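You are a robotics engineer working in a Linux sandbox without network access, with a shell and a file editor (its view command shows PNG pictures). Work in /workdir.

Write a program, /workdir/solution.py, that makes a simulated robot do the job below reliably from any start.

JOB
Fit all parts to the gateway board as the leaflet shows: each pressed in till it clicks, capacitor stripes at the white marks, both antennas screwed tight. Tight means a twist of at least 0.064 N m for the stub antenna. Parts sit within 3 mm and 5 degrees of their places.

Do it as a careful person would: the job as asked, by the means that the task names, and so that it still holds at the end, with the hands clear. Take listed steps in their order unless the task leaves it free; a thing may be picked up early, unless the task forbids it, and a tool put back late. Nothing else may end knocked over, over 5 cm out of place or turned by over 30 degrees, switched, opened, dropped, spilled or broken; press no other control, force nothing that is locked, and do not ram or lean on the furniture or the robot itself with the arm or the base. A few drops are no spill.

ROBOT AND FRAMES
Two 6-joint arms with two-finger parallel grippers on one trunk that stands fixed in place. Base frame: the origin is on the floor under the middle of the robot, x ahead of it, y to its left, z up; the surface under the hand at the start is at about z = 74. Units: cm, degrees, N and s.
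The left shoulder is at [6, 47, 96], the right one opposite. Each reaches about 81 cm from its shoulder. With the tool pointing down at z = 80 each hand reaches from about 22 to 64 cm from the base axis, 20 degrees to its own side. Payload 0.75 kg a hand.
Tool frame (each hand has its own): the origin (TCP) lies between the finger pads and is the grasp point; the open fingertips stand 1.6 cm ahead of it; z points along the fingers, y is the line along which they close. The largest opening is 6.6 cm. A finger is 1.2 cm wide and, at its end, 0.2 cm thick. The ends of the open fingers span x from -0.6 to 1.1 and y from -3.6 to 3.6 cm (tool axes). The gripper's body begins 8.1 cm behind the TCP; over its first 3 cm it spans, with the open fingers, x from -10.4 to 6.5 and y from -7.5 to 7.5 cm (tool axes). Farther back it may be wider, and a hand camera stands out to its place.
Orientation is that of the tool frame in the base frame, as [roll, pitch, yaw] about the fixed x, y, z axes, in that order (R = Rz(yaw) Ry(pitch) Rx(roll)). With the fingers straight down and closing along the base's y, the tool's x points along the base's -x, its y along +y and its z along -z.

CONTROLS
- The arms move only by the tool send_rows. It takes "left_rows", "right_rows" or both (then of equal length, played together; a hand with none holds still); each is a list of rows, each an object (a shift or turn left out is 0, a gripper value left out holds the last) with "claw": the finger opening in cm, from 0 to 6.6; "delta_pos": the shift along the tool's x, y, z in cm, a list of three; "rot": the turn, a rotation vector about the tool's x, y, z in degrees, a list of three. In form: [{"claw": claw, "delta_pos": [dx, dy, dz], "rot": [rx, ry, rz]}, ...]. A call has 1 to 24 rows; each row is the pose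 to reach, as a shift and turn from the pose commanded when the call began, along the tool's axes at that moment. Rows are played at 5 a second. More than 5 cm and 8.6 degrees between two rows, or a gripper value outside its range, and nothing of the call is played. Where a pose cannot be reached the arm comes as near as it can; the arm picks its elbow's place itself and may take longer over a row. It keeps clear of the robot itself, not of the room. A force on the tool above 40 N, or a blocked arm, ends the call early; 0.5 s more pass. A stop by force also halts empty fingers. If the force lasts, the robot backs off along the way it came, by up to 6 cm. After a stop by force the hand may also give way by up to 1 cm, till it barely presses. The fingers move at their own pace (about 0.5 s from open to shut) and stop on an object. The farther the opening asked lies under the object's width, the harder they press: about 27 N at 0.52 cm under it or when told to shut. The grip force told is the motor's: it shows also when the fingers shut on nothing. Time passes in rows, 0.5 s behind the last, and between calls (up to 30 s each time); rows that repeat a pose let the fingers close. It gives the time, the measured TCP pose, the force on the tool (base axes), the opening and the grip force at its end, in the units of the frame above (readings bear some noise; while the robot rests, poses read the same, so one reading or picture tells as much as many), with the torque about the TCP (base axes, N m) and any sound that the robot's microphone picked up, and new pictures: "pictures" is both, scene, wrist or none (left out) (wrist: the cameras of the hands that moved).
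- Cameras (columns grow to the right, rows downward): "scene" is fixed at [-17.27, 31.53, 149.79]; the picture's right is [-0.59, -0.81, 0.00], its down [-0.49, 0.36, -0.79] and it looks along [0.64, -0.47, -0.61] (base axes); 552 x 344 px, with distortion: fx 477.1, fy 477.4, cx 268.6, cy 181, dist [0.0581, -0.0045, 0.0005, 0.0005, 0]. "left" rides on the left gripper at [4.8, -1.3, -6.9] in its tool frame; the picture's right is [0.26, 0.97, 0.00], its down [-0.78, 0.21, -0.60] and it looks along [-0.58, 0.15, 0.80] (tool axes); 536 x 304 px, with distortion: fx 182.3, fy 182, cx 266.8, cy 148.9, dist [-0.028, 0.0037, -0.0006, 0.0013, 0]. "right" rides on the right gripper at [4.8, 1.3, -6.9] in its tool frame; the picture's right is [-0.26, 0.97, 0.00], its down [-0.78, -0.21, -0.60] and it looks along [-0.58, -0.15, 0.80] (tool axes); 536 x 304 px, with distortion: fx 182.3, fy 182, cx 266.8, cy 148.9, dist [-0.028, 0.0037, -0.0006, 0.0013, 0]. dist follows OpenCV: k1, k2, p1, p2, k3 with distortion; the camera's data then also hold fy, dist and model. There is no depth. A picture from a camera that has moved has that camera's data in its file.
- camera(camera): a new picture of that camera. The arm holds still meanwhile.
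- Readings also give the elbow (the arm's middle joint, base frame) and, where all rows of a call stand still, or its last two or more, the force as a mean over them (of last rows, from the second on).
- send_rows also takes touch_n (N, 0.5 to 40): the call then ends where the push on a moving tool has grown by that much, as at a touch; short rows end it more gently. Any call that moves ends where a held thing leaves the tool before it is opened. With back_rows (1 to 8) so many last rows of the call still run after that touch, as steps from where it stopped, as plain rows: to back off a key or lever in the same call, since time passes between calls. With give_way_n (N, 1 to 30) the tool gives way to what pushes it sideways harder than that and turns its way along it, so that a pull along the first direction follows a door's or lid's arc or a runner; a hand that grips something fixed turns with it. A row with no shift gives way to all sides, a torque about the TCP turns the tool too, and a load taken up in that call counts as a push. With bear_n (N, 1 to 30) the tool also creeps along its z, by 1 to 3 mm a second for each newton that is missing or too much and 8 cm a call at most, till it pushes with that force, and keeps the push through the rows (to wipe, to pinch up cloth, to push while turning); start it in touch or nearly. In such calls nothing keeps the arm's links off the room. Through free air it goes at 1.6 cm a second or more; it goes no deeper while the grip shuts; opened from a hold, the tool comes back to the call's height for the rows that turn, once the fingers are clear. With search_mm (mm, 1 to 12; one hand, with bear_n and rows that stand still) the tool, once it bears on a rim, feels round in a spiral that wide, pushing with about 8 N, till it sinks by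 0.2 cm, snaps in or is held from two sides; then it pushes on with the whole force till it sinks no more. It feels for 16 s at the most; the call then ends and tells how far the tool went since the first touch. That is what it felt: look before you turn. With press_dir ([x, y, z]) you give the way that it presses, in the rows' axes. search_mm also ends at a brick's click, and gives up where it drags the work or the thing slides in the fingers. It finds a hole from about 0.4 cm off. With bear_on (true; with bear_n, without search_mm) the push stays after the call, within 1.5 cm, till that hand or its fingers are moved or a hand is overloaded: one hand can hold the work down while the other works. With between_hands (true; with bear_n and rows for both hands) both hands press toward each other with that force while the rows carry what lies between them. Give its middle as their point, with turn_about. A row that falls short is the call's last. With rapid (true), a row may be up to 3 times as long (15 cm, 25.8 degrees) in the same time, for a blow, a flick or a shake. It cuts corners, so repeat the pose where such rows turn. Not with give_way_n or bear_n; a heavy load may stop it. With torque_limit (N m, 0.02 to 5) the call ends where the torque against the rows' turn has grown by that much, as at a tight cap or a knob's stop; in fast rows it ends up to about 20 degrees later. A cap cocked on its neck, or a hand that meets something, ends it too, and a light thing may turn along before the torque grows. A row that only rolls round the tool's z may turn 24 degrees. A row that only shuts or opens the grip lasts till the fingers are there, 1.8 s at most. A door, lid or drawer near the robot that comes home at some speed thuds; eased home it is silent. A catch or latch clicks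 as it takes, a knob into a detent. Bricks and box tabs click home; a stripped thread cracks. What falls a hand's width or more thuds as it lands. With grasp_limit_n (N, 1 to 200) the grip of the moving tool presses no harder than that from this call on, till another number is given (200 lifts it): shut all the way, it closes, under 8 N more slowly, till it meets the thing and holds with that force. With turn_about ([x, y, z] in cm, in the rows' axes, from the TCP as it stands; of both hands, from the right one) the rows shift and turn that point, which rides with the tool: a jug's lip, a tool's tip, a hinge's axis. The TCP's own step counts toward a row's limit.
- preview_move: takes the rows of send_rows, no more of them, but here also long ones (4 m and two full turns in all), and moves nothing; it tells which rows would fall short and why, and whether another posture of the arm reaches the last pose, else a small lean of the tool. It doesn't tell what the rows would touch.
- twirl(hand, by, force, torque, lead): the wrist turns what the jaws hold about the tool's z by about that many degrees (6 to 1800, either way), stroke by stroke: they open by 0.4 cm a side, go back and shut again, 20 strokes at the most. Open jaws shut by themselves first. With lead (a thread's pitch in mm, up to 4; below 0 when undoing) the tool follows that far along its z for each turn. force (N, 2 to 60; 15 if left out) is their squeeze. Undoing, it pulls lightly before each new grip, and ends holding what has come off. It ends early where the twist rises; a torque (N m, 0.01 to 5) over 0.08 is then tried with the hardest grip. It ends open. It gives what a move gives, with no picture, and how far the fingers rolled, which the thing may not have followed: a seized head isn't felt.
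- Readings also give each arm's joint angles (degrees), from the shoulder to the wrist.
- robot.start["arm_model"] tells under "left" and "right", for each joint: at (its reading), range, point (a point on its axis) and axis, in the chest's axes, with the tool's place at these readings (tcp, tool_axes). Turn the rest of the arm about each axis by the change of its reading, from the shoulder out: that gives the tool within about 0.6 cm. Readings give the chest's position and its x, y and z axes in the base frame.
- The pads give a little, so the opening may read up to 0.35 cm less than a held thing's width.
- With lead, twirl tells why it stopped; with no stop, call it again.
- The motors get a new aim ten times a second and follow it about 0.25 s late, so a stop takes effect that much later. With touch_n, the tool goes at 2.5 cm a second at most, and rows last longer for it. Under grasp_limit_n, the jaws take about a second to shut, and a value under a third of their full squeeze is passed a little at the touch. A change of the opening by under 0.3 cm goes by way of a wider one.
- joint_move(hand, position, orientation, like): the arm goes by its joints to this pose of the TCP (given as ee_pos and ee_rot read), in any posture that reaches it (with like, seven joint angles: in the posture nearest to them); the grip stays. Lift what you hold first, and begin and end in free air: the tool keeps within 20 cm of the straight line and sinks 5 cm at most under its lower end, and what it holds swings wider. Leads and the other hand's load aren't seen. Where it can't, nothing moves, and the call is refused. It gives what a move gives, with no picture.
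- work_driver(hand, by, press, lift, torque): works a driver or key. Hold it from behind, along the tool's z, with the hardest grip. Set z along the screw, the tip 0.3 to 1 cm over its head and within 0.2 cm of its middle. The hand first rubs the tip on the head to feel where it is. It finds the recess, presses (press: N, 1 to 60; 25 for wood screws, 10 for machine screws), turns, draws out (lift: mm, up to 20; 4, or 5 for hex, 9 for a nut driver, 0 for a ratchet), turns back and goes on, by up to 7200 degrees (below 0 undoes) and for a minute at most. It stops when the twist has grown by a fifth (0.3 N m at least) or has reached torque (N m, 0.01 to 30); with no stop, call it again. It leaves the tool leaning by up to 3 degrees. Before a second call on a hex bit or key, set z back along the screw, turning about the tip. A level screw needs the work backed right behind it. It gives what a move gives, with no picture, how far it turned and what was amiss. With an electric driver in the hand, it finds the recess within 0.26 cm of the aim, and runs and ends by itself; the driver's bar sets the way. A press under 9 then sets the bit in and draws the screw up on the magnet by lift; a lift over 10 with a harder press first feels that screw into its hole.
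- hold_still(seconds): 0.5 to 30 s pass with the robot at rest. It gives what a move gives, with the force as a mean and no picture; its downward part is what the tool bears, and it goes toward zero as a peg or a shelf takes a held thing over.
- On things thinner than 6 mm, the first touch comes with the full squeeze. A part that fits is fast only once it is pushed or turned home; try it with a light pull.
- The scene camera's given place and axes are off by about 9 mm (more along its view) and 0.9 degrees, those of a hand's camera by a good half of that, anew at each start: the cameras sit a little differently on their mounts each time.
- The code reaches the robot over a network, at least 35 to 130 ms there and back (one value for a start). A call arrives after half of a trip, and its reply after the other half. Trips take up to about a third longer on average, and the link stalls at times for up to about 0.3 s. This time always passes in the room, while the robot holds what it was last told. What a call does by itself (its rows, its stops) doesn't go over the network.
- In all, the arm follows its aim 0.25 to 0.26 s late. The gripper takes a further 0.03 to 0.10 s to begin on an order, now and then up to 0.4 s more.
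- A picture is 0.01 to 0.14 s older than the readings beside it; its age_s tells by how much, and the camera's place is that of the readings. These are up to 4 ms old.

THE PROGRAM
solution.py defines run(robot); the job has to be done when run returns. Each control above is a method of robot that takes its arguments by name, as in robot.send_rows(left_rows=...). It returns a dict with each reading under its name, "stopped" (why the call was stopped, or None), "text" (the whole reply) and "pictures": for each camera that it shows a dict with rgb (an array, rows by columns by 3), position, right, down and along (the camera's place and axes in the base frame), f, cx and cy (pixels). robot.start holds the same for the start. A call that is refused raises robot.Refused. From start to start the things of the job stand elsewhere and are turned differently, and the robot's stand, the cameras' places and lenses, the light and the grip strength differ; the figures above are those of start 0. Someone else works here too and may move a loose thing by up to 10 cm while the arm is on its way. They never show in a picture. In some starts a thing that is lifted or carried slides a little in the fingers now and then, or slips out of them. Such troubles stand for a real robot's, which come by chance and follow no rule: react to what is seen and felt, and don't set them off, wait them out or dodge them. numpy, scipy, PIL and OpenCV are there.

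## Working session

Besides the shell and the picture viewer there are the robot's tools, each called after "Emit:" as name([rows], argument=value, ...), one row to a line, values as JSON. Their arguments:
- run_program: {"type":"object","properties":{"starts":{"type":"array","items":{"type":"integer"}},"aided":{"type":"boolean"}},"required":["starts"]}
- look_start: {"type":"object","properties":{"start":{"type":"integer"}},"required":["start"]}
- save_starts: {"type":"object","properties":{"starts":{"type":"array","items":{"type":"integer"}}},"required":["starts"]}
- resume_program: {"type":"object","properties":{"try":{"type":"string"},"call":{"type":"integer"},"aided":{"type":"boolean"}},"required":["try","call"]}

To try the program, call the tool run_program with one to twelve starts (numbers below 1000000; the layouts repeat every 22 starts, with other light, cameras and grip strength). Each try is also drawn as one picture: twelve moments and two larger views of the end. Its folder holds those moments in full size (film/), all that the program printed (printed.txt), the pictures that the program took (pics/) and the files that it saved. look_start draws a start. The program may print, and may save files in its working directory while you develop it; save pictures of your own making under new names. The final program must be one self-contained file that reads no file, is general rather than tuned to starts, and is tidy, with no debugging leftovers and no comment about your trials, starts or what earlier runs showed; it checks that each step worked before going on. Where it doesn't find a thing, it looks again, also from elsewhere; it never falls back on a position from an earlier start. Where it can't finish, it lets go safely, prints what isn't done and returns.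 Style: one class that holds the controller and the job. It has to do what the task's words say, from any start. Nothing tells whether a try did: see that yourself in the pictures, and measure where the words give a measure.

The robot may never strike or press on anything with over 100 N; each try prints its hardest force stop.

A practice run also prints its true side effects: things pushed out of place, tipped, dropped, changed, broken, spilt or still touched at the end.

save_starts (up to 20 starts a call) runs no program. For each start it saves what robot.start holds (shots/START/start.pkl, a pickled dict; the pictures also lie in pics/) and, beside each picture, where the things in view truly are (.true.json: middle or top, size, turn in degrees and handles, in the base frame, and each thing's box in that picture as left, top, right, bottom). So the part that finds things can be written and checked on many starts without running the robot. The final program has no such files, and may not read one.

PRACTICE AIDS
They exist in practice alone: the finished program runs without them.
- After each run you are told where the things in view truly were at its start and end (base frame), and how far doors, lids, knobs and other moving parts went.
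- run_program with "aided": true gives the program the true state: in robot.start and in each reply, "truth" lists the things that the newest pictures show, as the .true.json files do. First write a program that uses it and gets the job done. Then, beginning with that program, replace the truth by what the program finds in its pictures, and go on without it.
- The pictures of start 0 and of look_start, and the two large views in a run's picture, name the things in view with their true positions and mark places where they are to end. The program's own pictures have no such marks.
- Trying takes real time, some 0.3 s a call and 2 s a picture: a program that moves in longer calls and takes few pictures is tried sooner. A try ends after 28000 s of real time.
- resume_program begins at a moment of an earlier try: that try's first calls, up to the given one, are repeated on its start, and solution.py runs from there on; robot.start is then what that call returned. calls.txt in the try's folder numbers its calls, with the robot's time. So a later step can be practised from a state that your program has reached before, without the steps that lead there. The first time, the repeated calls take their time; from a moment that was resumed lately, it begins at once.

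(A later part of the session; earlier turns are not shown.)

```bash
cd /workdir; cat src/q_handle.py src/s_job.py src/z_run.py
```

```text
    # ------------------------------------------------------------ handling a part

    def go_over(self, hand, tool, height, **options):
        """Travels to that much short of a true pose, coming down the last stretch straight; gives the view from there."""
        q, room = self.posture(hand, shifted(tool, height * way_in(tool)))
        if room < 0:
            raise Trouble("the %s hand cannot get there" % hand)
        down = self.rise(hand, q, self.tool_at(hand, q)[2, 3] + 1.5)[::-1]
        return self.travel(hand, down[0], down[1:], look=True, **options)

    def lift(self, hand, height, **options):
        """Draws the hand up from where it is."""
        return self.follow(hand, self.rise(hand, self.arms[hand].q, self.tool(hand)[2, 3] + max(height, 0.1), 1.2)[1:], **options)

    def pick(self, part, carry):
        """Takes a loose part up."""
        hand, kind, arm = carry.hand, part.kind, self.arms[carry.hand]
        tool, tip = part.place @ carry.hold, pose(FINGERTIP)
        roomy = all(clearance(shifted(tool, 2.5 * way_in(tool))[None], *self.hand_points(hand, width), self.obstacles(), 0.5) >= 0.5
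                    for width in np.linspace(carry.opening, OPEN, 3))
        self.use(hand)
        if arm.claw != (OPEN if roomy else carry.opening):
            self.rest(hand, OPEN if roomy else carry.opening)
        view = self.go_over(hand, tool, 2.5)
        if self.is_gone(part, [view]):
            self.perceive([view])
            raise Trouble("the %s has been moved" % kind.name)
        patches = self.patches_at([view], middle_of(kind, part.place), self.others(part), 3.2)
        if patches:
            prior = np.diag(1 / np.square([0.2, 0.2, 0.05, 0.7, 0.7, 4]))
            part.place = fit_edges(kind, part.place, patches, prior)[0]
        tool, part.examined = part.place @ carry.hold, False
        above = shifted(tool, way_in(tool)) @ tip
        self.rest(hand, carry.opening)
        self.creep(hand, above, tip)
        self.line_up(hand, above, tip, 0.08)
        thin = part.flat and np.ptp(apply(part.place, kind.hull.vertices)[:, 2]) < 0.8
        for attempt in range(3):
            self.creep(hand, shifted(tool, -(0.2 * thin + 0.08 * attempt) * EZ) @ tip, tip, free=not thin)
            if (self.tool(hand) @ tip - tool @ tip)[2, 3] < 0.1:
                break
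        self.line_up(hand, tool @ tip, tip, 0.09, free=not thin)
        before = inverse(self.tool(hand)) @ part.place
        self.rest(hand, 0 if carry.rough else carry.width - 1)
        if not (arm.width > 0.6 * carry.width if carry.rough else -0.35 < arm.width - carry.width < 0.15):
            self.let_go(hand, carry.opening)
            raise Trouble("the %s is not gripped as it should be" % kind.name)
        part.state, arm.held, part.gripped, part.in_hand = "held", part, arm.width, self.centred(hand, part, before)
        match = self.refit_held(hand, self.lift(hand, 3.0, look=True), fresh=True)
        if not carry.rough and (match < 0 or angle_of(part.in_hand[:3, :3] @ carry.hold[:3, :3]) > 20):
            raise Trouble("the %s does not sit in the hand as planned" % kind.name)

    def centred(self, hand, part, in_hand):
        """A part's pose in the hand once the fingers have squared it up."""
        faces = part.kind.bulk[0].planes[:, :3] @ in_hand[:3, :3].T
        closing = faces[faces[:, 1].argmax()]
        if part.kind.cylinder and abs(in_hand[1, 2]) < 0.7:
            closing = unit(EY - in_hand[1, 2] * in_hand[:3, 2])
        middle = pose(part.kind.bulk[0].vertices.mean(0))
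        shift = np.median(self.arms[hand].grip_middles) - (in_hand @ middle)[1, 3]
        return nudged(in_hand @ middle, np.r_[shift * EY, np.degrees(np.cross(closing, EY))]) @ inverse(middle)

    def refit_held(self, hand, view, fresh=False):
        """Checks how a part sits in the hand: closely after a fresh grasp, later only for a clear slip; gives the match."""
        part = self.arms[hand].held
        kind, place, axes = part.kind, view.tool @ part.in_hand, np.kron(np.eye(2), view.tool[:3, :3])
        patches, free = [patch_of(view, middle_of(kind, place), 3.6, doubts=["green"])], axes[:, [0, 2, 4]].T

        def fitted(start, shift, swing):
            prior = axes @ np.diag(1 / np.square([shift, 0.07, shift, 0.2, swing, 0.2])) @ axes.T
            return fit_edges(kind, start, patches, prior)[0]

        def merit(steps):
            return rough_scores(kind, moved(kind, place, steps @ free), patches, 0.06) - np.square(steps / (2, 2, 50)).sum(1)

        near = fitted(place, *((0.06, 0.5) if part.flat else (0.15, 3)))
        far = fitted(moved(kind, place, best_of(merit, np.array([0.3, 0.3, 8]), 5, 100, self.rng)[0] @ free), 0.15, 3)
        (old, most), (new, more) = (fine_score(kind, spot, patches) for spot in (near, far))
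        new *= min(most / max(more, 0.1), 1)
        slid = new > max(old + 0.25 * most, 0.45 * most) and np.abs(apply(far, kind.hull.vertices) - apply(near, kind.hull.vertices)).max() > 0.25
        place = far if slid else near if fresh else place
        if kind.name == "capacitor" and (fresh or slid):
            turned, part.stripe = capacitor_aligned(place, patches)
            place = turned if part.stripe > CLEAR_STRIPE else place
        if fresh and part.flat and old > 0.7 * most:
            self.arms[hand].grip_middles.append(apply(inverse(view.tool) @ near, kind.bulk[0].vertices.mean(0))[1])
        part.in_hand = self.centred(hand, part, inverse(view.tool) @ place)
        return (new if slid else old) / max(most, 0.1)

    def let_go(self, hand, opening):
        """Opens the fingers where they are and draws them up; gives the view from there."""
        self.arms[hand].held = None
        self.rest(hand, opening)
        return self.lift(hand, 3.5, look=True)

    def lay_down(self, part, carry):
        """Sets the held part down on the mat."""
        hand, kind = carry.hand, part.kind
        self.refit_held(hand, self.go_over(hand, carry.goal @ inverse(part.in_hand), 1.2))
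        self.creep(hand, shifted(carry.goal, -0.15 * EZ), part.in_hand, free=False)
        if self.place_of(part)[2, 3] > carry.goal[2, 3] + 0.08:
            self.creep(hand, shifted(carry.goal, -0.25 * EZ), part.in_hand, free=False)
        part.place = laid(kind, self.place_of(part), TABLE_HEIGHT)
        part.state, part.flat, part.examined = "loose", True, False
        self.let_go(hand, carry.release)

    def board_shift(self, view):
        """The transform from where the board is to where the arm's model has it in the posture of this view.
        The board has some play in its carrier; if it has slid, that is noted."""
        blockers, best = self.board_blockers(), (0.5, None, None)
        for slide in sorted(grid(*[np.linspace(-0.8, 0.8, 9)] * 2, 0), key=np.linalg.norm):
            fit = measure_board(view, inverse(self.board @ pose(slide)) @ view.camera, (0.15,) * 3 + (0.3,) * 3, blockers, self.rng)
            best = max(best, (fit.found / (fit.tried + 4) + 0.15 * (not slide.any()), slide, fit), key=lambda found: found[0])
            if best[0] > 0.7:
                break
        if best[1] is None:
            return np.eye(4)
        slid = self.board @ pose(best[1]) @ inverse(self.board)
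        self.board = slid @ self.board
        for part in self.seated():
            part.place = slid @ part.place
        return view.camera @ inverse(best[2].camera) @ inverse(self.board)

    def sight_socket(self, part, carry, view):
        """The pose of the held part's seat as the arm's model has it here, from a view of the board."""
        self.refit_held(carry.hand, view)
        return self.board_shift(view) @ self.goal_of(part, carry)

    def goal_of(self, part, carry):
        return pose(self.seat_of(part.kind, carry.socket)[:3, 3], carry.goal[:3, :3])

    def clicked(self):
        """Whether something has clicked home since the sounds were cleared, and has not come out again."""
        return self.sounds[-1:] == ["snap"]

    def note_pop(self, hand):
        """A seated part has been heard to come out: the one nearest to the hand is to be fitted anew."""
        tip = apply(self.tool(hand), FINGERTIP)
        for part in sorted(self.seated(), key=lambda part: np.linalg.norm(middle_of(part.kind, part.place) - tip))[:1]:
            part.state, part.place, part.examined = "loose", shifted(part.place, 0.15 * EZ), True

    def feel_in(self, part, hand, seat, depth, spots):
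        """Sets the held part on these spots round its socket's mouth till it sinks in; tells whether it did."""
        for spot in spots:
            mouth, depths = nudged(seat, spot + depth * np.eye(6)[2]), []
            if spot.any():
                self.hop(hand, part.in_hand, max(self.place_of(part)[2, 3], mouth[2, 3]) + 0.15)
            self.touch_down(hand, mouth, part.in_hand, 0.35)
            for force in (4, 9, 15, 20):
                self.bear(hand, part.in_hand, -force * EZ, *[WIGGLE] * (force > 4))
                depths.append((mouth - self.place_of(part))[2, 3])
                if self.clicked() or depths[-1] > 0.3:
                    return True
                if force > 9 and depths[-1] < depths[0] + 0.12:
                    break
        return False

    def press_home(self, part, hand, seat):
        """Pushes a part that has entered its socket till it clicks; tells whether it did."""
        if not self.clicked():
            self.creep(hand, shifted(self.place_of(part), (seat - part.place)[2, 3] * EZ), part.in_hand, free=False)
        screwed = part.kind.name == "antenna"
        for force in (5,) if screwed else (7, 12, 16, 20, 24, 28):
            if self.clicked() or (self.place_of(part) - seat)[2, 3] < -0.5:
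                break
            self.bear(hand, part.in_hand, -force * EZ)
        self.rest(hand)
        return (self.place_of(part) - seat)[2, 3] < 0.3 if screwed else self.clicked()

    def insert(self, part, carry):
        """Presses the held part into its socket."""
        hand, kind = carry.hand, part.kind
        depth, clear_of_wall = SOCKETS[carry.socket][2] - kind.seat[2], -0.15 * self.board[:3, 0] * ("plug" in kind.name)
        if kind.name == "capacitor" and part.stripe < CLEAR_STRIPE:
            raise Trouble("the capacitor's stripe cannot be made out")
        view = self.go_over(hand, shifted(carry.goal, depth * EZ + clear_of_wall) @ inverse(part.in_hand), 1.2)
        for radius in (0.12, 0.22, 0.17):
            seat = self.sight_socket(part, carry, view)
            view = self.creep(hand, shifted(seat, (depth + 0.4) * EZ + clear_of_wall), part.in_hand, look=True)
            seat = self.sight_socket(part, carry, view)
            spots = np.pad(about(EZ, self.rng.uniform(0, 360) + np.arange(0, 360, 60)) @ (radius * EX), ((1, 0), (0, 3)))
            self.sounds.clear()
            if self.feel_in(part, hand, seat, depth, spots):
                home = self.press_home(part, hand, seat)
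                if home or self.stands_in(part, hand, seat, depth):
                    part.state, part.place, part.socket = "seated", self.goal_of(part, carry), carry.socket
                    part.turns, part.fast = 0, home and kind.name != "antenna"
                    self.let_go(hand, carry.release)
                    return
            view = self.lift(hand, depth + 1.2 - (self.place_of(part) - seat)[2, 3], look=True)
        raise Trouble("the %s does not go into %s" % (kind.name, carry.socket))

    def stands_in(self, part, hand, seat, depth):
        """Whether a look shows the held part upright and well inside its socket."""
        self.refit_held(hand, self.rest(hand, look=True))
        off = difference(self.place_of(part), seat)
        return np.linalg.norm(off[:2]) < 0.35 and off[2] < depth - 0.25 and np.linalg.norm(off[3:5]) < 9

    def press_top(self, part):
        """Pushes a part that stands in its socket home with the shut fingertips; if it does not click, it counts as loose."""
        tip, obstacles, options = pose(FINGERTIP), self.obstacles(part), []
        tools = pose(apply(part.place, part.kind.height * EZ), ATTITUDES) @ inverse(tip)
        for hand in HANDS:
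            room = clearance(tools, *hand_skin(self.arms[hand].mount, 0), obstacles, 0.5)
            costs = self.awkwardness(hand, tools) + slant(tools[:, :3, 2]) / 10 + 20 * (0.5 - room)
            options.append((costs.min(), hand, tools[costs.argmin()]))
        hand, tool = min(options, key=lambda option: option[0])[1:]
        part.state, part.examined = "loose", True
        self.use(hand)
        self.rest(hand, 0)
        top = self.board_shift(self.go_over(hand, tool, 1.8)) @ tool @ tip
        self.sounds.clear()
        self.creep(hand, shifted(top, 1.0 * EZ), tip)
        self.touch_down(hand, top, tip, 0)
        for force in (8, 15, 21, 26, 30):
            if not self.clicked():
                self.bear(hand, tip, -force * EZ)
        gap = (self.tool(hand) @ tip - top)[2, 3]
        part.fast = self.clicked() or abs(gap) < 0.1
        part.state, part.place = ("seated", part.place) if part.fast else ("loose", shifted(part.place, max(gap, 0) * EZ))
        self.rest(hand)
        self.lift(hand, 3.5)
        self.rest(hand, OPEN)

    def put_aside(self, hand):
        """Lays the held part down on free mat: on one of its sides if the hand can, else as it is held or from an upright hand."""
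        part, obstacles = self.arms[hand].held, self.obstacles()
        as_held = [resting(part.kind.hull.vertices, np.zeros(3), up) for up in (self.place_of(part)[2, :3], -part.in_hand[2, :3])]
        for rests, gap in ((part.kind.rests, 0), (as_held, 0), (as_held, 0.5), (as_held, 1.5)):
            places = shifted(self.staging_places(part, rests), gap * EZ)
            tools = places @ inverse(part.in_hand)
            for i in np.argsort(self.awkwardness(hand, tools))[:60]:
                opening = self.free_opening(hand, tools[i], part.gripped + 0.1, obstacles)
                if opening:
                    return self.lay_down(part, Record(hand=hand, goal=places[i], release=opening))
        raise Trouble("no place for the %s" % part.kind.name)

    # ------------------------------------------------------------ the job

    def seated(self):
        return [part for part in self.parts if part.state == "seated"]

    def free_sockets(self, kind):
        return [socket for socket in kind.sockets if all(part.socket != socket for part in self.seated())]

    def setbacks_at(self, part):
        """What has gone wrong before with a part at this one's place."""
        middle = middle_of(part.kind, part.place)
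        return [setback for setback in self.setbacks if np.linalg.norm(setback.point - middle) < 1.5]

    def prepare(self):
        """Finds the station, calibrates both arms on it and looks over the bench."""
        self.locate_station()
        self.calibrate_arm("right", [(0, 0, 1.5), (0, -3, 1.5), (0, 4, 1.5), (0, -8, 1.5), (-3, 8, 1.5), (3, -3, 1.5),
                                     (-3, 0, 1.5), (3, 8, 1.5)])
        self.calibrate_arm("left", [(0, 14, 1), (0, 12, 1), (0, 10, 1), (0, 14, 1), (2, 20, 0), (2, 30, 0)])
        self.perceive(self.sweep(self.bench_spots(), 28))

    def next_part(self, kinds):
        """The most promising loose part of one of these kinds, or else one that may turn out to be such."""
        colours = [colour for family in FAMILIES for kind in kinds if kind.colour in family for colour in family]
        loose = [part for part in self.parts if part.state == "loose" and len(self.setbacks_at(part)) < 6]
        likely = [part for part in loose if any(part.kind is kind for kind in kinds)]
        likely = likely or [part for part in loose if part.kind.colour in colours and not part.examined]
        return min(likely, key=lambda part: len(self.setbacks_at(part)) - part.examined / 2 - part.match / 4, default=None)

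    def search(self, thorough):
        """Looks for missing parts: near where one has vanished, or else over the whole bench, and then with a fresh mind."""
        spots = self.bench_spots()
        if self.vacated:
            spots = spots[np.linalg.norm(spots - self.vacated.pop(), axis=1) < 12]
        elif thorough:
            self.setbacks.clear()
            for part in self.parts:
                part.examined = False
        self.perceive(self.sweep(spots, 21))

    def advance(self, part, sockets):
        """Takes a loose part one stage on: a close look, a carry to a better place, or into one of these sockets."""
        setback = Record(point=middle_of(part.kind, part.place), hand=None)
        failures = sum(earlier.hand is not None for earlier in self.setbacks_at(part))
        self.setbacks.append(setback)
        if not part.examined:
            if any(found.examined for found in self.examine(part)):
                self.setbacks.pop()
            return
        plans = [lambda: self.plan(part, sockets[:1]), lambda: sockets[1:] and self.plan(part, sockets[1:]),
                 lambda: self.plan_snatch(part)]
        carry = next(filter(None, (plan() for plan in (plans[::-1] if failures % 3 == 2 else plans))), None)
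        if carry is None:
            part.examined = False
            return self.make_room(part) if sockets else None
        setback.hand, setback.axes = carry.hand, (part.place @ carry.hold)[:3, :3]
        earlier = self.setbacks_at(part)
        self.pick(part, carry)
        self.setbacks = [setback for setback in self.setbacks if all(setback is not other for other in earlier)]
        if carry.rough:
            self.put_aside(carry.hand)
        elif carry.socket is None:
            self.lay_down(part, carry)
        else:
            self.insert(part, carry)

    def make_room(self, part):
        """Takes away the nearest loose neighbour of a part that cannot be grasped."""
        def nearest():
            distances = {np.linalg.norm((other.place - part.place)[:3, 3]): other
                         for other in self.others(part) if other.state == "loose"}
            if min(distances, default=99) > 10:
                raise Trouble("no way to grasp the %s" % part.kind.name)
            return distances[min(distances)]

        if not nearest().examined:
            self.advance(nearest(), [])
        self.advance(nearest(), [])

    def recover(self):
        """After trouble: eases the arms, lifts them clear and lays down what they hold."""
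        for hand, arm in self.arms.items():
            for last_try in (False, False, False, True):
                try:
                    if arm.held and last_try:
                        self.forget(arm.held)
                        self.let_go(hand, arm.width + 1)
                    if arm.held or not arm.in_step or arm.claw == 0:
                        self.rest(hand, None if arm.held or arm.claw else arm.width + 1)
                        self.lift(hand, 2.5)
                    if arm.held:
                        self.put_aside(hand)
                    break
                except (Trouble, self.robot.Refused) as trouble:
                    self.note(trouble)

    def note(self, trouble):
        print("At %.0f s: %s." % (self.reply["clock"], trouble))

    def attempt(self, action, *arguments):
        """Does something and recovers if it goes wrong; tells whether it went well."""
        try:
            action(*arguments)
            return True
        except (Trouble, self.robot.Refused) as trouble:
            self.note(trouble)
            self.recover()
            return False

    def fit_step(self, kinds):
        """Does one step of the leaflet, as far as it can be done."""
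        sweeps = 0
        for _ in range(25 + 15 * sum(len(kind.sockets) for kind in kinds)):
            slack = [part for part in self.seated() if not part.fast and part.turns < 3 * THREAD_TURNS]
            wanted = [kind for kind in kinds if self.free_sockets(kind)]
            part = self.next_part(wanted)
            if self.reply["clock"] > TIME_LIMIT:
                return
            if slack:
                self.attempt(self.tighten if slack[0].kind.name == "antenna" else self.press_top, slack[0])
            elif part:
                self.attempt(self.advance, part, self.free_sockets(part.kind))
            elif wanted and sweeps < 4:
                sweeps += not self.vacated
                self.attempt(self.search, sweeps > 1)
            else:
                return

    def work(self):
        """The whole job; ends with the hands empty and clear, and says what is not done."""
        if any(self.attempt(self.prepare) for _ in range(3)):
            for kinds in STEPS * 2:
                self.fit_step(kinds)
            for hand in HANDS:
                any(self.attempt(self.park, hand) for _ in range(3))
        undone = ["%s in %s" % (kind.name, socket) for kind in MODELS for socket in self.free_sockets(kind)]
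        undone += ["tightening of " + part.socket for part in self.seated() if not part.fast]
        print("Not done: %s." % ", ".join(undone) if undone else "All parts clicked in, and both antennas are tight.")


def run(robot):
    GatewayAssembler(robot).work()
```

```bash
cd /workdir/dev; cat dbg.py x7.py x13.py x11.py ed.py sm2.sh cl.sh fake.py t85.py; ls ../runs | tail -30; df -h /workdir | tail -1
```

```text
# ---- development harness
import pickle,time,sys,traceback,io,os
np.set_printoptions(precision=2,suppress=True,linewidth=200)
LOGF=open('log.txt','w'); VIEWS=[]; CALLS=[]; T0=time.time(); BASE=[0]; LIMIT=[2400]
def log(*a): print(*a,file=LOGF,flush=True)
def extra(text): return ' | '.join(l for l in text.split('\n') if not l.startswith(('left_','right_','chest','clock','left joints','right joints','truth')))[:300]
class Spy:
    def __init__(s,r): s._r=r; s.start=r.start; s.Refused=r.Refused; s.truth=r.start.get('truth')
    def __getattr__(s,name):
        f=getattr(s._r,name)
        def g(**k):
            r=f(**k)
            if r.get('truth'): s.truth=r['truth']
            CALLS.append((name,k,{a:b for a,b in r.items() if a not in('pictures','truth')}))
            return r
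        return g
class Pk(pickle.Pickler):
    def persistent_id(s,o): return o.name if isinstance(o,Record) and any(o is k for k in MODELS) else None
class Up(pickle.Unpickler):
    def persistent_load(s,n): return [k for k in MODELS if k.name==n][0]
def dumps(o): b=io.BytesIO(); Pk(b).dump(o); return b.getvalue()
def state(s):
    d={k:v for k,v in vars(s).items() if k not in('robot','reply') and not callable(v)}
    d['arms']={h:Record(**{**vars(a),'masks':{}}) for h,a in s.arms.items()}; return d
def ncall(): return len(CALLS)+BASE[0]
def checkpoint(s,note=''):
    os.makedirs('st',exist_ok=True); open(f'st/{ncall()}.pkl','wb').write(dumps(state(s))); log('CHECKPOINT',ncall(),note,'cpu',round(time.process_time()))
def restore(s,path):
    vars(s).update(Up(open(path,'rb')).load()); BASE[0]=int(os.path.basename(path)[:-4]); s.take(s.robot.start)
def rel(s,T): return inverse(s.station)@T
def hook(A):
    take=A.take; vo=A.view_of
    def t(s,r):
        take(s,r)
        if CALLS:
            n,k,_=CALLS[-1]; h=k.get('hand') or ('left' if 'left_rows' in k else 'right'); a=s.arms[h]; T=s.tool(h)
            if a.held: T=T@a.held.in_hand
            if s.station is not None: T=inverse(s.station)@T
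            o={x:y for x,y in k.items() if x not in('hand','left_rows','right_rows','position','orientation','like','pictures')}
            fr=sys._getframe(1); who=[]
            while fr and len(who)<4:
                if fr.f_code.co_name not in('send','t','w','follow','moved','refit','adv'): who.append(fr.f_code.co_name)
                fr=fr.f_back
            log(f"  #{ncall()} t{r['clock']} {who[0]}/{who[1] if len(who)>1 else ''} {h[0]}{'*' if a.held else ''}",T[:3,3],'rv' if a.held else 'z',turn_vector(T[:3,:3]).round(1) if a.held else T[:3,2],'F',a.force.round(0),'w',a.width,r[h+'_finger_force'],o or '',extra(r['text']))
        return r
    def v(s,h):
        w=vo(s,h); a=s.arms[h]; VIEWS.append(dict(n=ncall(),hand=h,rgb=cv2.imencode('.png',w.rgb.astype(np.uint8))[1].tobytes(),tool=w.tool,camera=w.camera,lens=w.lens,q=w.q,width=w.width,truth=s.reply.get('truth'),tag='/'.join(f.name for f in traceback.extract_stack()[-2:-9:-1] if f.name not in('send','follow','w','adv')),gains=w.gains,station=s.station,leaflet=s.leaflet,mount=a.mount,parts=dumps(s.parts)))
        if len(VIEWS)%50==0: flush_views()
        return w
    A.take=t; A.view_of=v
    def wrap(name,show):
        f=getattr(A,name,None)
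        if f is None: return
        def w(s,*a,**k):
            t0=time.process_time(); r=f(s,*a,**k); log(name.upper(),show(s,r,*a),'(%.1fs)'%(time.process_time()-t0)); return r
        setattr(A,name,w)
    pd=lambda s,p:f"{p.kind.name} {middle_of(p.kind,p.place).round(1)} up{p.place[2,:3]} m{p.match:.2f}{' ex' if p.examined else ''}{'' if p.flat else ' lean'}"
    wrap('perceive',lambda s,r,*a:'; '.join(pd(s,p) for p in r))
    wrap('plan',lambda s,c,p,*a:pd(s,p)+(' NONE' if c is None else f" -> {c.hand} {c.socket} more{c.more} slant {slant((p.place@c.hold)[:3,2]):.0f}>{slant((c.goal@c.hold)[:3,2]):.0f} w{c.width:.2f}+{c.opening-c.width:.1f} tip{apply(c.hold,FINGERTIP)} y{c.hold[:3,1]} camup {(p.place@c.hold)[2,0]:.1f}>{(c.goal@c.hold)[2,0]:.1f}"))
    wrap('sight_socket',lambda s,r,p,c,v:f"seat {rel(s,r)[:3,3]} fix {difference(r,s.goal_of(p,c))[:3]} part-seat {difference(s.place_of(p),r)}")
    rh=A.refit_held
    def refit(s,h,view,*a,**k):
        p=s.arms[h].held; b=p.in_hand; r=rh(s,h,view,*a,**k); L=pose(p.kind.height/2*EZ); log('REFIT %.2f'%r,difference(p.in_hand@L,b@L),getattr(p,'stripe','')); return r
    A.refit_held=refit
    def note(s,t): log('TROUBLE',t)
    A.note=note
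    ad=A.advance
    def adv(s,p,*a):
        checkpoint(s,pd(s,p)+' t%d'%s.reply['clock'])
        return ad(s,p,*a)
    A.advance=adv
    wrap('feel_in',lambda s,r,p,h,seat,d,sp:f"{p.kind.name} {r} off {difference(s.place_of(p),seat)} depth {d:.2f}")
    wrap('press_home',lambda s,r,p,h,seat:f"{p.kind.name} {r} off {difference(s.place_of(p),seat)}")
    wrap('plan_snatch',lambda s,c,p:pd(s,p)+(' NONE' if c is None else f" {c.hand} cost {c.cost:.1f} slant {slant((p.place@c.hold)[:3,2]):.0f} y{c.hold[:3,1]} w{c.width:.1f} o{c.opening:.1f}"))
    wrap('stroke',lambda s,r,*a:([round(100*t) for t in r[0]],r[1]))
    wrap('plan_strokes',lambda s,k,p:(checkpoint(s,'strokes'),p.socket,k.hand,round(slant(k.hold[:3,2])),np.ptp(k.angles),k.width)[1:])
    wrap('press_top',lambda s,r,p:(p.kind.name,p.fast,s.sounds))
    wrap('stands_in',lambda s,r,*a:r)
    wrap('search',lambda s,r,*a:a)
hook(GatewayAssembler)
def flush_views():
    i=(len(VIEWS)-1)//50; pickle.dump(VIEWS[i*50:],open(f'views{i:02d}.pkl','wb'))
    if len(VIEWS)%50==0:
        for d in VIEWS: d.clear()
def dump(s):
    if len(VIEWS)%50: flush_views()
    pickle.dump(CALLS,open('calls.pkl','wb')); checkpoint(s,'end')
    log('real',time.time()-T0,'cpu',time.process_time(),'mem',__import__('resource').getrusage(0).ru_maxrss//1000); print('t',s.reply['clock'],'seated',len(s.seated()))
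TIME_LIMIT=2700
def run(robot):
    s=GatewayAssembler(Spy(robot))
    try: s.work()
    except Exception: log(traceback.format_exc()); print('CRASH')
    dump(s)
TIME_LIMIT=1700
STEPS=(STEPS[3],STEPS[5],STEPS[6],STEPS[7])
def run(robot):
    s=GatewayAssembler(Spy(robot))
    try: s.work()
    except Exception: log(traceback.format_exc()); print('CRASH')
    dump(s)
def curve(s,st,axis,sign,name):
    h=st.hand; a=s.arms[h]; foot=inverse(st.hold); path=s.stroke_path(st,axis)[::sign]; start=s.tool_at(h,path[0])@foot
    k=np.abs(path-a.q).sum(1).argmin()
    if k: s.follow(h,path[:k][::-1])
    s.creep(h,start,foot); s.line_up(h,start,foot,.1); s.rest(h,0); w=a.width; T=[]
    for q in path[1:]:
        s.follow(h,[q],False,force=(foot,-3*EZ)); T.append(round(100*s.reply['right_ft_torque'][2]))
    log('CURVE',name,w,T,rel(s,s.tool(h)@foot)[:3,3],s.sounds); s.rest(h,STROKE_OPENING)
def run(robot):
    s=GatewayAssembler(Spy(robot))
    try:
        restore(s,'/workdir/runs/018_start1/st/37.pkl'); s.setbacks=[]
        p=[p for p in s.parts if p.state=='seated'][0]
        st,axis=s.tighten(p); log('strokes',st.angles[[0,-1]],st.width); H=[]
        for i in range(10):
            usual=np.median(H,0) if len(H)>1 else np.full(30,9.)
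            t=s.stroke(st,axis,usual); log('STROKE',i,(100*t).round().astype(int).tolist())
            if len(H)>1 and (t-usual[:len(t)]>.1).sum()>2: break
            H.append(t)
        rod=Record(**{**vars(st),'hold':shifted(st.hold,1.65*EZ),'width':1.0})
        curve(s,st,axis,1,'fwd'); curve(s,st,axis,-1,'back'); curve(s,st,axis,1,'fwd'); curve(s,st,axis,1,'fwd')
        s.lift('right',1.7); curve(s,rod,axis,1,'rod fwd');  curve(s,rod,axis,-1,'rod back'); curve(s,rod,axis,-1,'rod back'); curve(s,rod,axis,1,'rod fwd'); curve(s,rod,axis,1,'rod fwd'); curve(s,rod,axis,1,'rod fwd')
        s.lift('right',6.5)
    except Exception: log(traceback.format_exc())
    dump(s)
def sub(p,a,b,n=1):
    p='/workdir/'+(p if '/' in p else 'src/'+p+'.py'); s=open(p).read(); assert a in s,(p,a[:80]); open(p,'w').write(s.replace(a,b) if n==0 else s.replace(a,b,n))
def method(p,name,new):
    import re
    p='/workdir/src/'+p+'.py'; s=open(p).read(); m=re.search(r'^( *)def '+name+r'\(',s,re.M); ind=m.group(1)
    e=re.search(r'\n\n+(?= {0,%d}\S)'%len(ind),s[m.start():]); end=m.start()+e.start() if e else len(s.rstrip('\n'))
    open(p,'w').write(s[:m.start()]+new.strip('\n')+s[end:] if new.strip() else s[:m.start()]+s[end:].lstrip('\n'))
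#!/bin/bash
# one-line-per-run digest: order of events
for r in "$@"; do echo "== $r"; python3 - /workdir/runs/$r/log.txt <<'PY'
import sys,re
n=0; out=[]; spots=0
for l in open(sys.argv[1]):
    m=re.match(r'  #(\d+) t(\S+) (\S+)',l)
    if m:
        n=int(m[1]); t=m[2]; spots+=m[3].startswith('dip/touch_down')
        if 'pop' in l: out.append(f'POP@{n}')
        if 'thud' in l: out.append(f'thud@{n}')
        if 'crack' in l: out.append(f'CRACK@{n}')
    elif l.startswith('TROUBLE'): out.append(f'\n  !{n} {l[8:70].strip()};')
    elif l.startswith('PRESS_HOME'): out.append(f"{''.join(w[:3] for w in l.split(' off')[0].split()[1:3] if w not in('True','False'))}@{n}{'' if spots<2 else 'x%d'%spots}{'' if 'True' in l else '(NO CLICK)'}"); spots=0
    elif l.startswith('PRESS_TOP'): out.append(l.strip()[:50]); spots=0
    elif l.startswith('PLAN_SNATCH'): out.append('snatch' if 'NONE' not in l else 'nosnatch')
    elif l.startswith('SEARCH'): out.append(f'search@{n}')
    elif l.startswith('PLAN_STROKES'): out.append('screw'+l.split("'")[3][0])
    elif l.startswith(('Traceback','real')) or 'Error' in l: out.append(l.strip()[:90])
print(' '.join(out),'END',n,t)
PY
done
#!/bin/bash
# cl.sh RUN from to: the calls' log
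awk -v a=$2 -v b=$3 '/^  #/{n=substr($1,2)+0} n>=a&&n<=b' /workdir/runs/$1/log.txt | sed -E 's/np.float64//g; s/  */ /g; s/-0\. /0 /g; s/\. / /g; s/\.\]/]/g; s/\[ /[/g; s/ t[0-9.]+ / /; s/array//; s/\([0-9.]+s\)//' | cut -c1-${4:-170}
from lib import *
class Up(pickle.Unpickler):
    def persistent_load(s,n): return [k for k in MODELS if k.name==n][0]
def state(run,n):
    s=GatewayAssembler.__new__(GatewayAssembler); vars(s).update(Up(open(f'/workdir/runs/{run}/st/{n}.pkl','rb')).load())
    for a in s.arms.values(): a.in_step=True
    for a in s.arms.values():
        a.trim=np.zeros(6); a.grip_middles=getattr(a,'grip_middles',[0,0]); a.lag=LAG_PRIOR.copy()
    if not hasattr(s,'board'): s.board=s.station
    if not hasattr(s,'setbacks'): s.setbacks=[]
    return s
def views(run,lo=0,hi=1e9):
    import io
    for f in sorted(glob.glob(f'/workdir/runs/{run}/views*.pkl')):
        for d in pickle.load(open(f,'rb')):
            if d and lo<=d['n']<=hi:
                v=Record(**d); v.rgb=cv2.imdecode(np.frombuffer(v.rgb,np.uint8),1).astype(np.float32); v.parts=Up(io.BytesIO(v.parts)).load(); yield v
def full(v):
    v.finger_distance=finger_distance(v.lens,v.rgb.shape,v.mount,round(v.width,1)); v.scenery=scenery_of(v,v.station,v.leaflet); return v
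# held-part tiles: t85.py RUN:lo-hi ...  (model drawn in red)
from fake import *
import sys
T=[]
for a in sys.argv[1:]:
    run,r=a.split(':'); lo,hi=map(int,r.split('-'))
    V=list(views(run,lo,hi+40))
    for v,nx in zip(V,V[1:]):
        h=[p for p in v.parts if p.state=='held']
        if not h or v.n>hi: continue
        p=([p for p in nx.parts if p.state=='held'] or h)[0]; L=inverse(v.mount)@p.in_hand; c=project(v.lens,middle_of(p.kind,L)).astype(int); o=np.maximum(c-55,0)
        t=big(v.rgb[o[1]:o[1]+110,o[0]:o[0]+110],2)
        for b in p.kind.bulk: wire(t,v.lens,L,b,2,o=o)
        cv2.putText(t,'%d'%v.n,(1,11),0,.42,(255,255,0),1); T.append(t)
show(T[:12],6)
013_start9
014_start1
014_start9
015_start1
015_start9
016_start1
017_start1
017_start9
018_start0
018_start1
018_start2
018_start3
018_start4
018_start9
019_start1
020_start1
021_start0
021_start12
021_start2
021_start5
022_start1
023_start1
024_start3
024_start4
024_start7
024_start9
025_start0
025_start12
025_start2
025_start5
/dev/vda        252G  3.7G   78G   5% /
```

```bash
cd /workdir/dev; ./cl.sh 024_start7 70 130 200
```

```text
 #70 creep/insert r* [-6.19 2.75 1.43] rv [-0.4 -0.2 0.2] F [-10 -6 3] w 3.68 29.6 
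REFIT 0.15 [0 0 0 0 0 0] 
SIGHT_SOCKET seat [-6.06 2.77 0.07] fix [0.01 0.07 -0.01] part-seat [-0.14 -0.02 1.36 -0.18 -0.2 0.17] 
 #71 creep/line_up r* [-5.94 2.83 1.41] rv [-0.3 -0.3 0.2] F [-16 -9 2] w 3.68 29.4 
 #72 dip/touch_down r* [-6.03 2.78 0.89] rv [-0.7 -0.1 0.2] F [-1 0 5] w 3.68 29.1 
 #73 bear/feel_in r* [-6.03 2.73 0.72] rv [-0.7 0.2 0.1] F [5 2 6] w 3.68 29.4 
 #74 bear/feel_in r* [-6.05 2.7 0.5 ] rv [-0.5 0.7 -0.2] F [-1 -1 12] w 3.68 29.7 
FEEL_IN 5-way plug True off [0 -0.07 0.43 -0.27 0.71 -0.22] depth 0.92 
 #75 creep/press_home r* [-6.05 2.71 0.5 ] rv [-0.4 0.7 -0.3] F [-14 -9 8] w 3.68 29.6 
 #76 bear/press_home r* [-6.05 2.7 0.46] rv [-0.2 0.9 -0.4] F [11 5 11] w 3.68 29.3 
 #77 bear/press_home r* [-6.07 2.68 0.14] rv [-0.2 0.9 -0.7] F [5 4 13] w 3.68 29.9 heard: snap
 #78 rest/press_home r* [-6.07 2.67 0.16] rv [-0.2 1 -0.7] F [-14 -7 -0] w 3.68 29.3 
PRESS_HOME 5-way plug True off [-0.01 -0.1 0.09 -0.02 0.99 -0.71] 
 #79 rest/let_go r [-4.93 2.67 2.73] z [-0.66 0 -0.75] F [-11 -7 0] w 5.21 0.1 
 #80 lift/let_go r [-4.76 2.78 6.39] z [-0.66 0.01 -0.75] F [11 6 -4] w 5.21 0.0 
CHECKPOINT 80 4-way plug [35.1 24.2 75.2] up[0 0 1] m0.86 cpu 41
 #81 travel/park r [-18.21 -27.01 21.88] z [0 -0.02 -1 ] F [7 2 2] w 5.21 0.1 
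 #82 travel/look_from l [-12.65 45.69 2.7 ] z [0 -0.21 -0.98] F [-5 4 3] w 6.58 0.1 
 #83 travel/look_from l [-10.62 45.06 2.11] z [-0.35 -0.2 -0.92] F [1 -1 3] w 6.58 0.0 
PERCEIVE 4-way plug [35 24.1 75.2] up[0 0 1] m1.23 ex; heat sink [43.9 14.9 75.4] up[0 0 1] m0.38 
CHECKPOINT 83 4-way plug [35 24.1 75.2] up[0 0 1] m1.23 ex cpu 43
PLAN 4-way plug [35 24.1 75.2] up[0 0 1] m1.23 ex -> left J2 more0 slant 40>40 w1.35+1.4 tip[0.01 -0.36 2.06] y[-1 0 0] camup 0.6>0.6 
 #84 travel/go_over l [-10.95 44.61 8.1 ] z [-0.45 -0.27 -0.85] F [2 -1 3] w 6.58 0.0 
 #85 travel/go_over l [-12.03 44.61 2.72] z [-0.54 -0.35 -0.77] F [-6 2 3] w 6.58 0.1 
 #86 rest/pick l [-12 44.56 2.73] z [-0.54 -0.35 -0.77] F [-1 0 -2] w 2.8 0.2 
 #87 creep/pick l [-12.06 44.55 1.34] z [-0.53 -0.36 -0.77] F [-2 1 4] w 2.8 0.1 
 #88 creep/pick l [-11.88 44.5 0.28] z [-0.53 -0.35 -0.77] F [-6 2 3] w 2.8 0.0 
 #89 creep/line_up l [-12.03 44.55 0.4 ] z [-0.54 -0.35 -0.76] F [-1 1 0] w 2.8 0.1 
 #90 rest/pick l [-12.03 44.55 0.41] z [-0.54 -0.35 -0.76] F [2 -1 -0] w 1.22 27.7 
 #91 lift/pick l* [-12.87 44.06 0.15] rv [0.2 -0.2 -56.6] F [8 -2 -6] w 1.22 27.9 
REFIT 1.15 [0.17 0.03 -0.6 0.06 -6.94 0.05] 
 #92 travel/go_over l* [-6.63 7.35 2 ] rv [0.2 -0.1 -0.3] F [-10 12 5] w 1.22 27.6 
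REFIT 0.23 [0 0 0 0 0 0] 
SIGHT_SOCKET seat [-6.16 7.47 0.11] fix [-0.09 -0.03 0.03] part-seat [-0.47 -0.12 1.88 0.37 -0.04 -0.36] 
 #93 creep/insert l* [-6.14 7.59 1.34] rv [-0.1 0.1 0.3] F [-9 9 5] w 1.22 27.7 
REFIT 0.19 [0 0 0 0 0 -0] 
SIGHT_SOCKET seat [-6.17 7.51 0.07] fix [-0.1 0.01 -0.01] part-seat [0.03 0.07 1.27 0.03 0.01 0.23] 
 #94 creep/line_up l* [-6.15 7.41 1.52] rv [-0.7 0 0.1] F [0 0 -2] w 1.22 27.5 
 #95 creep/line_up l* [-6.11 7.38 1.6 ] rv [-0.8 -0.1 0.1] F [-7 9 0] w 1.22 28.0 
 #96 dip/touch_down l* [-6.08 7.39 1.3 ] rv [-0.7 0.1 0.4] F [-6 8 7] w 1.22 27.2 
 #97 bear/feel_in l* [-6.07 7.34 1.27] rv [-1 0.5 0.6] F [-3 4 8] w 1.22 27.5 
 #98 bear/feel_in l* [-6.05 7.3 1.27] rv [-1.3 1.1 1.4] F [-3 3 13] w 1.22 28.4 
 #99 dip/hop l* [-6.05 7.27 1.42] rv [-1.3 1 1.4] F [4 -5 -6] w 1.22 27.4 
 #100 creep/line_up l* [-6.15 7.4 1.37] rv [-1.1 0.4 0.2] F [-3 3 -1] w 1.22 27.7 
 #101 creep/line_up l* [-6.15 7.51 1.34] rv [-0.7 0.2 -0.2] F [-5 6 -1] w 1.22 27.9 
 #102 creep/line_up l* [-6.19 7.43 1.39] rv [-0.9 0.1 -0.1] F [0 0 -1] w 1.22 27.6 
 #103 dip/touch_down l* [-6.16 7.38 1.3 ] rv [-1.4 0.4 -0.1] F [-4 5 6] w 1.22 28.0 
 #104 bear/feel_in l* [-6.13 7.32 1.28] rv [-1.7 0.5 0.2] F [5 -5 6] w 1.22 27.9 
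 #105 bear/feel_in l* [-6.1 7.31 1.25] rv [-2.2 1.1 0.5] F [-1 1 12] w 1.22 27.5 
 #106 dip/hop l* [-6.06 7.26 1.5 ] rv [-2.5 0.9 0.4] F [5 -6 -7] w 1.22 27.6 
 #107 creep/line_up l* [-6.2 7.33 1.76] rv [-1.6 1.1 -0.4] F [-5 6 -1] w 1.22 27.4 
 #108 creep/line_up l* [-6.11 7.22 1.87] rv [-2 0.6 -0.6] F [-3 4 -1] w 1.22 27.4 
 #109 dip/touch_down l* [-6.16 7.27 1.31] rv [-1.9 0.9 -0.8] F [-10 12 7] w 1.22 27.6 
 #110 bear/feel_in l* [-6.14 7.26 1.28] rv [-2.1 1 -0.7] F [3 -2 7] w 1.22 27.9 
 #111 bear/feel_in l* [-6.11 7.26 1.24] rv [-2.4 1.4 -0.3] F [1 0 12] w 1.22 27.4 
 #112 dip/hop l* [-6.1 7.32 1.37] rv [-2.4 1.3 -0.5] F [6 -5 -8] w 1.22 27.7 
 #113 dip/hop l* [-6.08 7.31 1.63] rv [-2.5 1.2 -0.5] F [7 -7 -6] w 1.22 27.8 
 #114 creep/line_up l* [-6.01 7.23 1.71] rv [-2.8 0.9 -0.6] F [6 -7 -1] w 1.22 27.8 
 #115 creep/line_up l* [-6.01 7.22 1.72] rv [-2.7 0.7 -0.7] F [6 -7 -3] w 1.22 27.8 
 #116 creep/line_up l* [-6.09 7.29 1.56] rv [-2.7 0.9 -0.7] F [9 -11 -3] w 1.22 27.8 
 #117 creep/line_up l* [-6.07 7.36 1.48] rv [-2.4 0.6 -0.8] F [4 -4 -2] w 1.22 27.7 
 #118 dip/touch_down l* [-6.11 7.36 1.26] rv [-2.7 0.9 -1 ] F [-4 4 7] w 1.22 27.6 
 #119 bear/feel_in l* [-6.08 7.34 1.24] rv [-2.8 1 -0.9] F [3 -3 7] w 1.22 27.8 
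 #120 bear/feel_in l* [-6.08 7.38 1.23] rv [-2.8 1.7 -0.5] F [-8 8 14] w 1.22 28.2 
 #121 dip/hop l* [-6.08 7.48 1.29] rv [-2.8 1.8 -0.5] F [2 -1 -6] w 1.22 27.2 
 #122 dip/hop l* [-6.02 7.41 1.7 ] rv [-2.9 1.6 -0.5] F [9 -11 -7] w 1.22 27.9 
 #123 creep/line_up l* [-6.09 7.35 1.78] rv [-3.2 1.1 -1.1] F [5 -7 -3] w 1.22 27.3 
 #124 creep/line_up l* [-6.03 7.35 2.25] rv [-2.4 1.5 -1.4] F [-7 8 -2] w 1.22 27.7 
 #125 creep/line_up l* [-5.8 7.24 2.39] rv [-2.6 1 -0.9] F [4 -4 -1] w 1.22 27.5 
 #126 dip/touch_down l* [-5.73 7.16 2.24] rv [-2.9 1.4 -0.7] F [-10 12 14] w 1.22 27.4 
 #127 bear/feel_in l* [-5.68 7.1 2.25] rv [-3 1.5 -0.5] F [5 -5 7] w 1.22 28.2 
 #128 bear/feel_in l* [-5.68 7.09 2.24] rv [-3.1 2 -0.1] F [3 -3 12] w 1.22 27.3 
 #129 dip/hop l* [-5.64 7.1 2.31] rv [-3.1 1.8 0.1] F [-1 0 -5] w 1.22 27.0 
 #130 dip/hop l* [-5.66 7.13 2.32] rv [-3 1.9 -0.1] F [0 -1 -5] w 1.22 27.9 
```

```bash
cd /workdir/dev; cat lib.py | head -40; python t85.py 024_start7:85-200; python t55.py 024_start7 85,91,92,93; cat t55.py
```

```text
import os,glob; os.environ['OPENBLAS_NUM_THREADS']='1'
exec(''.join(open(f).read() for f in sorted(glob.glob('/workdir/src/[a-y]_*.py'))))
import pickle,json,time
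from scipy.optimize import least_squares
np.set_printoptions(precision=3,suppress=True,linewidth=170)
def show(ims,cols,name='a'):
    H=max(i.shape[0] for i in ims);W=max(i.shape[1] for i in ims)
    ims=[cv2.copyMakeBorder(np.ascontiguousarray(i),0,H-i.shape[0],0,W-i.shape[1],0) for i in ims]
    while len(ims)%cols: ims.append(ims[0]*0)
    cv2.imwrite(f'/workdir/v/{name}.png',np.vstack([np.hstack(ims[i:i+cols]) for i in range(0,len(ims),cols)])[...,::-1])
def big(rgb,s): return cv2.resize(np.clip(rgb,0,255).astype(np.uint8),None,fx=s,fy=s,interpolation=cv2.INTER_CUBIC)
def dots(im,uv,s,c=(255,0,0),r=1,o=(0,0)):
    for u in np.reshape(uv,(-1,2)): cv2.circle(im,tuple((((u-o+.5)*s-.5)*16).round().astype(int).tolist()),int(r*16),c,-1,cv2.LINE_AA,4)
def wire(im,lens,T,body,s,c=(255,0,0),o=(0,0),vis=True):
    eye=inverse(T)[:3,3]; f=body.planes[:,:3]@eye+body.planes[:,3]>0
    for (a,b),sd in zip(body.lines,body.sides):
        if vis and not f[sd].any(): continue
        if f[sd].all() and body.planes[sd[0],:3]@body.planes[sd[1],:3]>.9: continue
        P=apply(T,np.linspace(a,b,12)); P=P[(P[:,2]>.5)&(np.abs(P[:,:2]).max(1)<2.5*P[:,2])]
        if len(P)>1: cv2.polylines(im,[(((project(lens,P)-o+.5)*s-.5)*16).round().astype(np.int32)],False,c,1,cv2.LINE_AA,4)
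def load(run,pick=None):
    L=pickle.load(open(f'/workdir/runs/{run}/log.pkl','rb')); V=[]; masks={}
    if 'views' not in L: L['views']=[d for f in sorted(glob.glob(f'/workdir/runs/{run}/views*.pkl')) for d in pickle.load(open(f,'rb'))]
    for d in (L['views'] if pick is None else [L['views'][i] for i in pick]):
        a=L['arms'][d['hand']]; v=Record(**d)
        if isinstance(v.rgb,bytes): v.rgb=cv2.imdecode(np.frombuffer(v.rgb,np.uint8),1)
        v.rgb=v.rgb.astype(np.float32)
        v.tool=(a['base'] if 'base' in a else pose(a['shift']))@forward(v.hand,v.q+a['offsets']); v.camera=v.tool@a['mount']; k=(v.hand,round(v.width,1))
        if k not in masks: masks[k]=finger_distance(v.lens,v.rgb.shape,a['mount'],k[1])
        v.finger_distance=masks[k]; V.append(v)
    return L,V
def orthos(V,z,x0,x1,y0,y1,res,frame=np.eye(4)):
    X,Y=np.meshgrid(np.arange(x1,x0,-1/res),np.arange(y1,y0,-1/res),indexing='ij'); P=apply(frame,np.stack([X,Y,X*0+z],-1)); best=X*0; out=np.zeros(X.shape+(3,))
    for v in V:
        l=apply(inverse(v.camera),P); uv=project(v.lens,l); d=P-v.camera[:3,3]; w=np.abs(d[...,2])/np.linalg.norm(d,axis=-1)**3*in_picture(v.rgb,uv,1)*(l[...,2]>1)*(sample(v.finger_distance,uv)>1)
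        m=w>best; out[m]=sample(v.rgb,uv)[m]; best[m]=w[m]
    return out.clip(0,255).astype(np.uint8)
def revive(L):
    s=GatewayAssembler.__new__(GatewayAssembler); s.station=L['station']; s.leaflet=L.get('leaflet',s.station@pose([22,0,-2.8])); s.arms={h:Record(**{"masks":{},"held":None,"mat_colours":[],**a}) for h,a in L["arms"].items()}; s.parts=[]; s.calibration=L['calibration']; s.rng=np.random.default_rng(0); return s
def recal(run,verbose=False,dz=0):
from fake import *
import sys
run=sys.argv[1]; ns=[int(x) for x in sys.argv[2].split(',')]; ims=[]
for v in views(run):
    if v.n in ns:
        im=big(v.rgb[10:250,130:450],2); cv2.putText(im,f'{v.n} {v.tag[:30]}',(4,16),0,.55,(255,255,0),2); ims.append(im)
show(ims,3)
```

```bash
cd /workdir/dev; cp ../v/a.png ../v/b.png; python t85.py 024_start7:85-200
```

```text
(no output)
```

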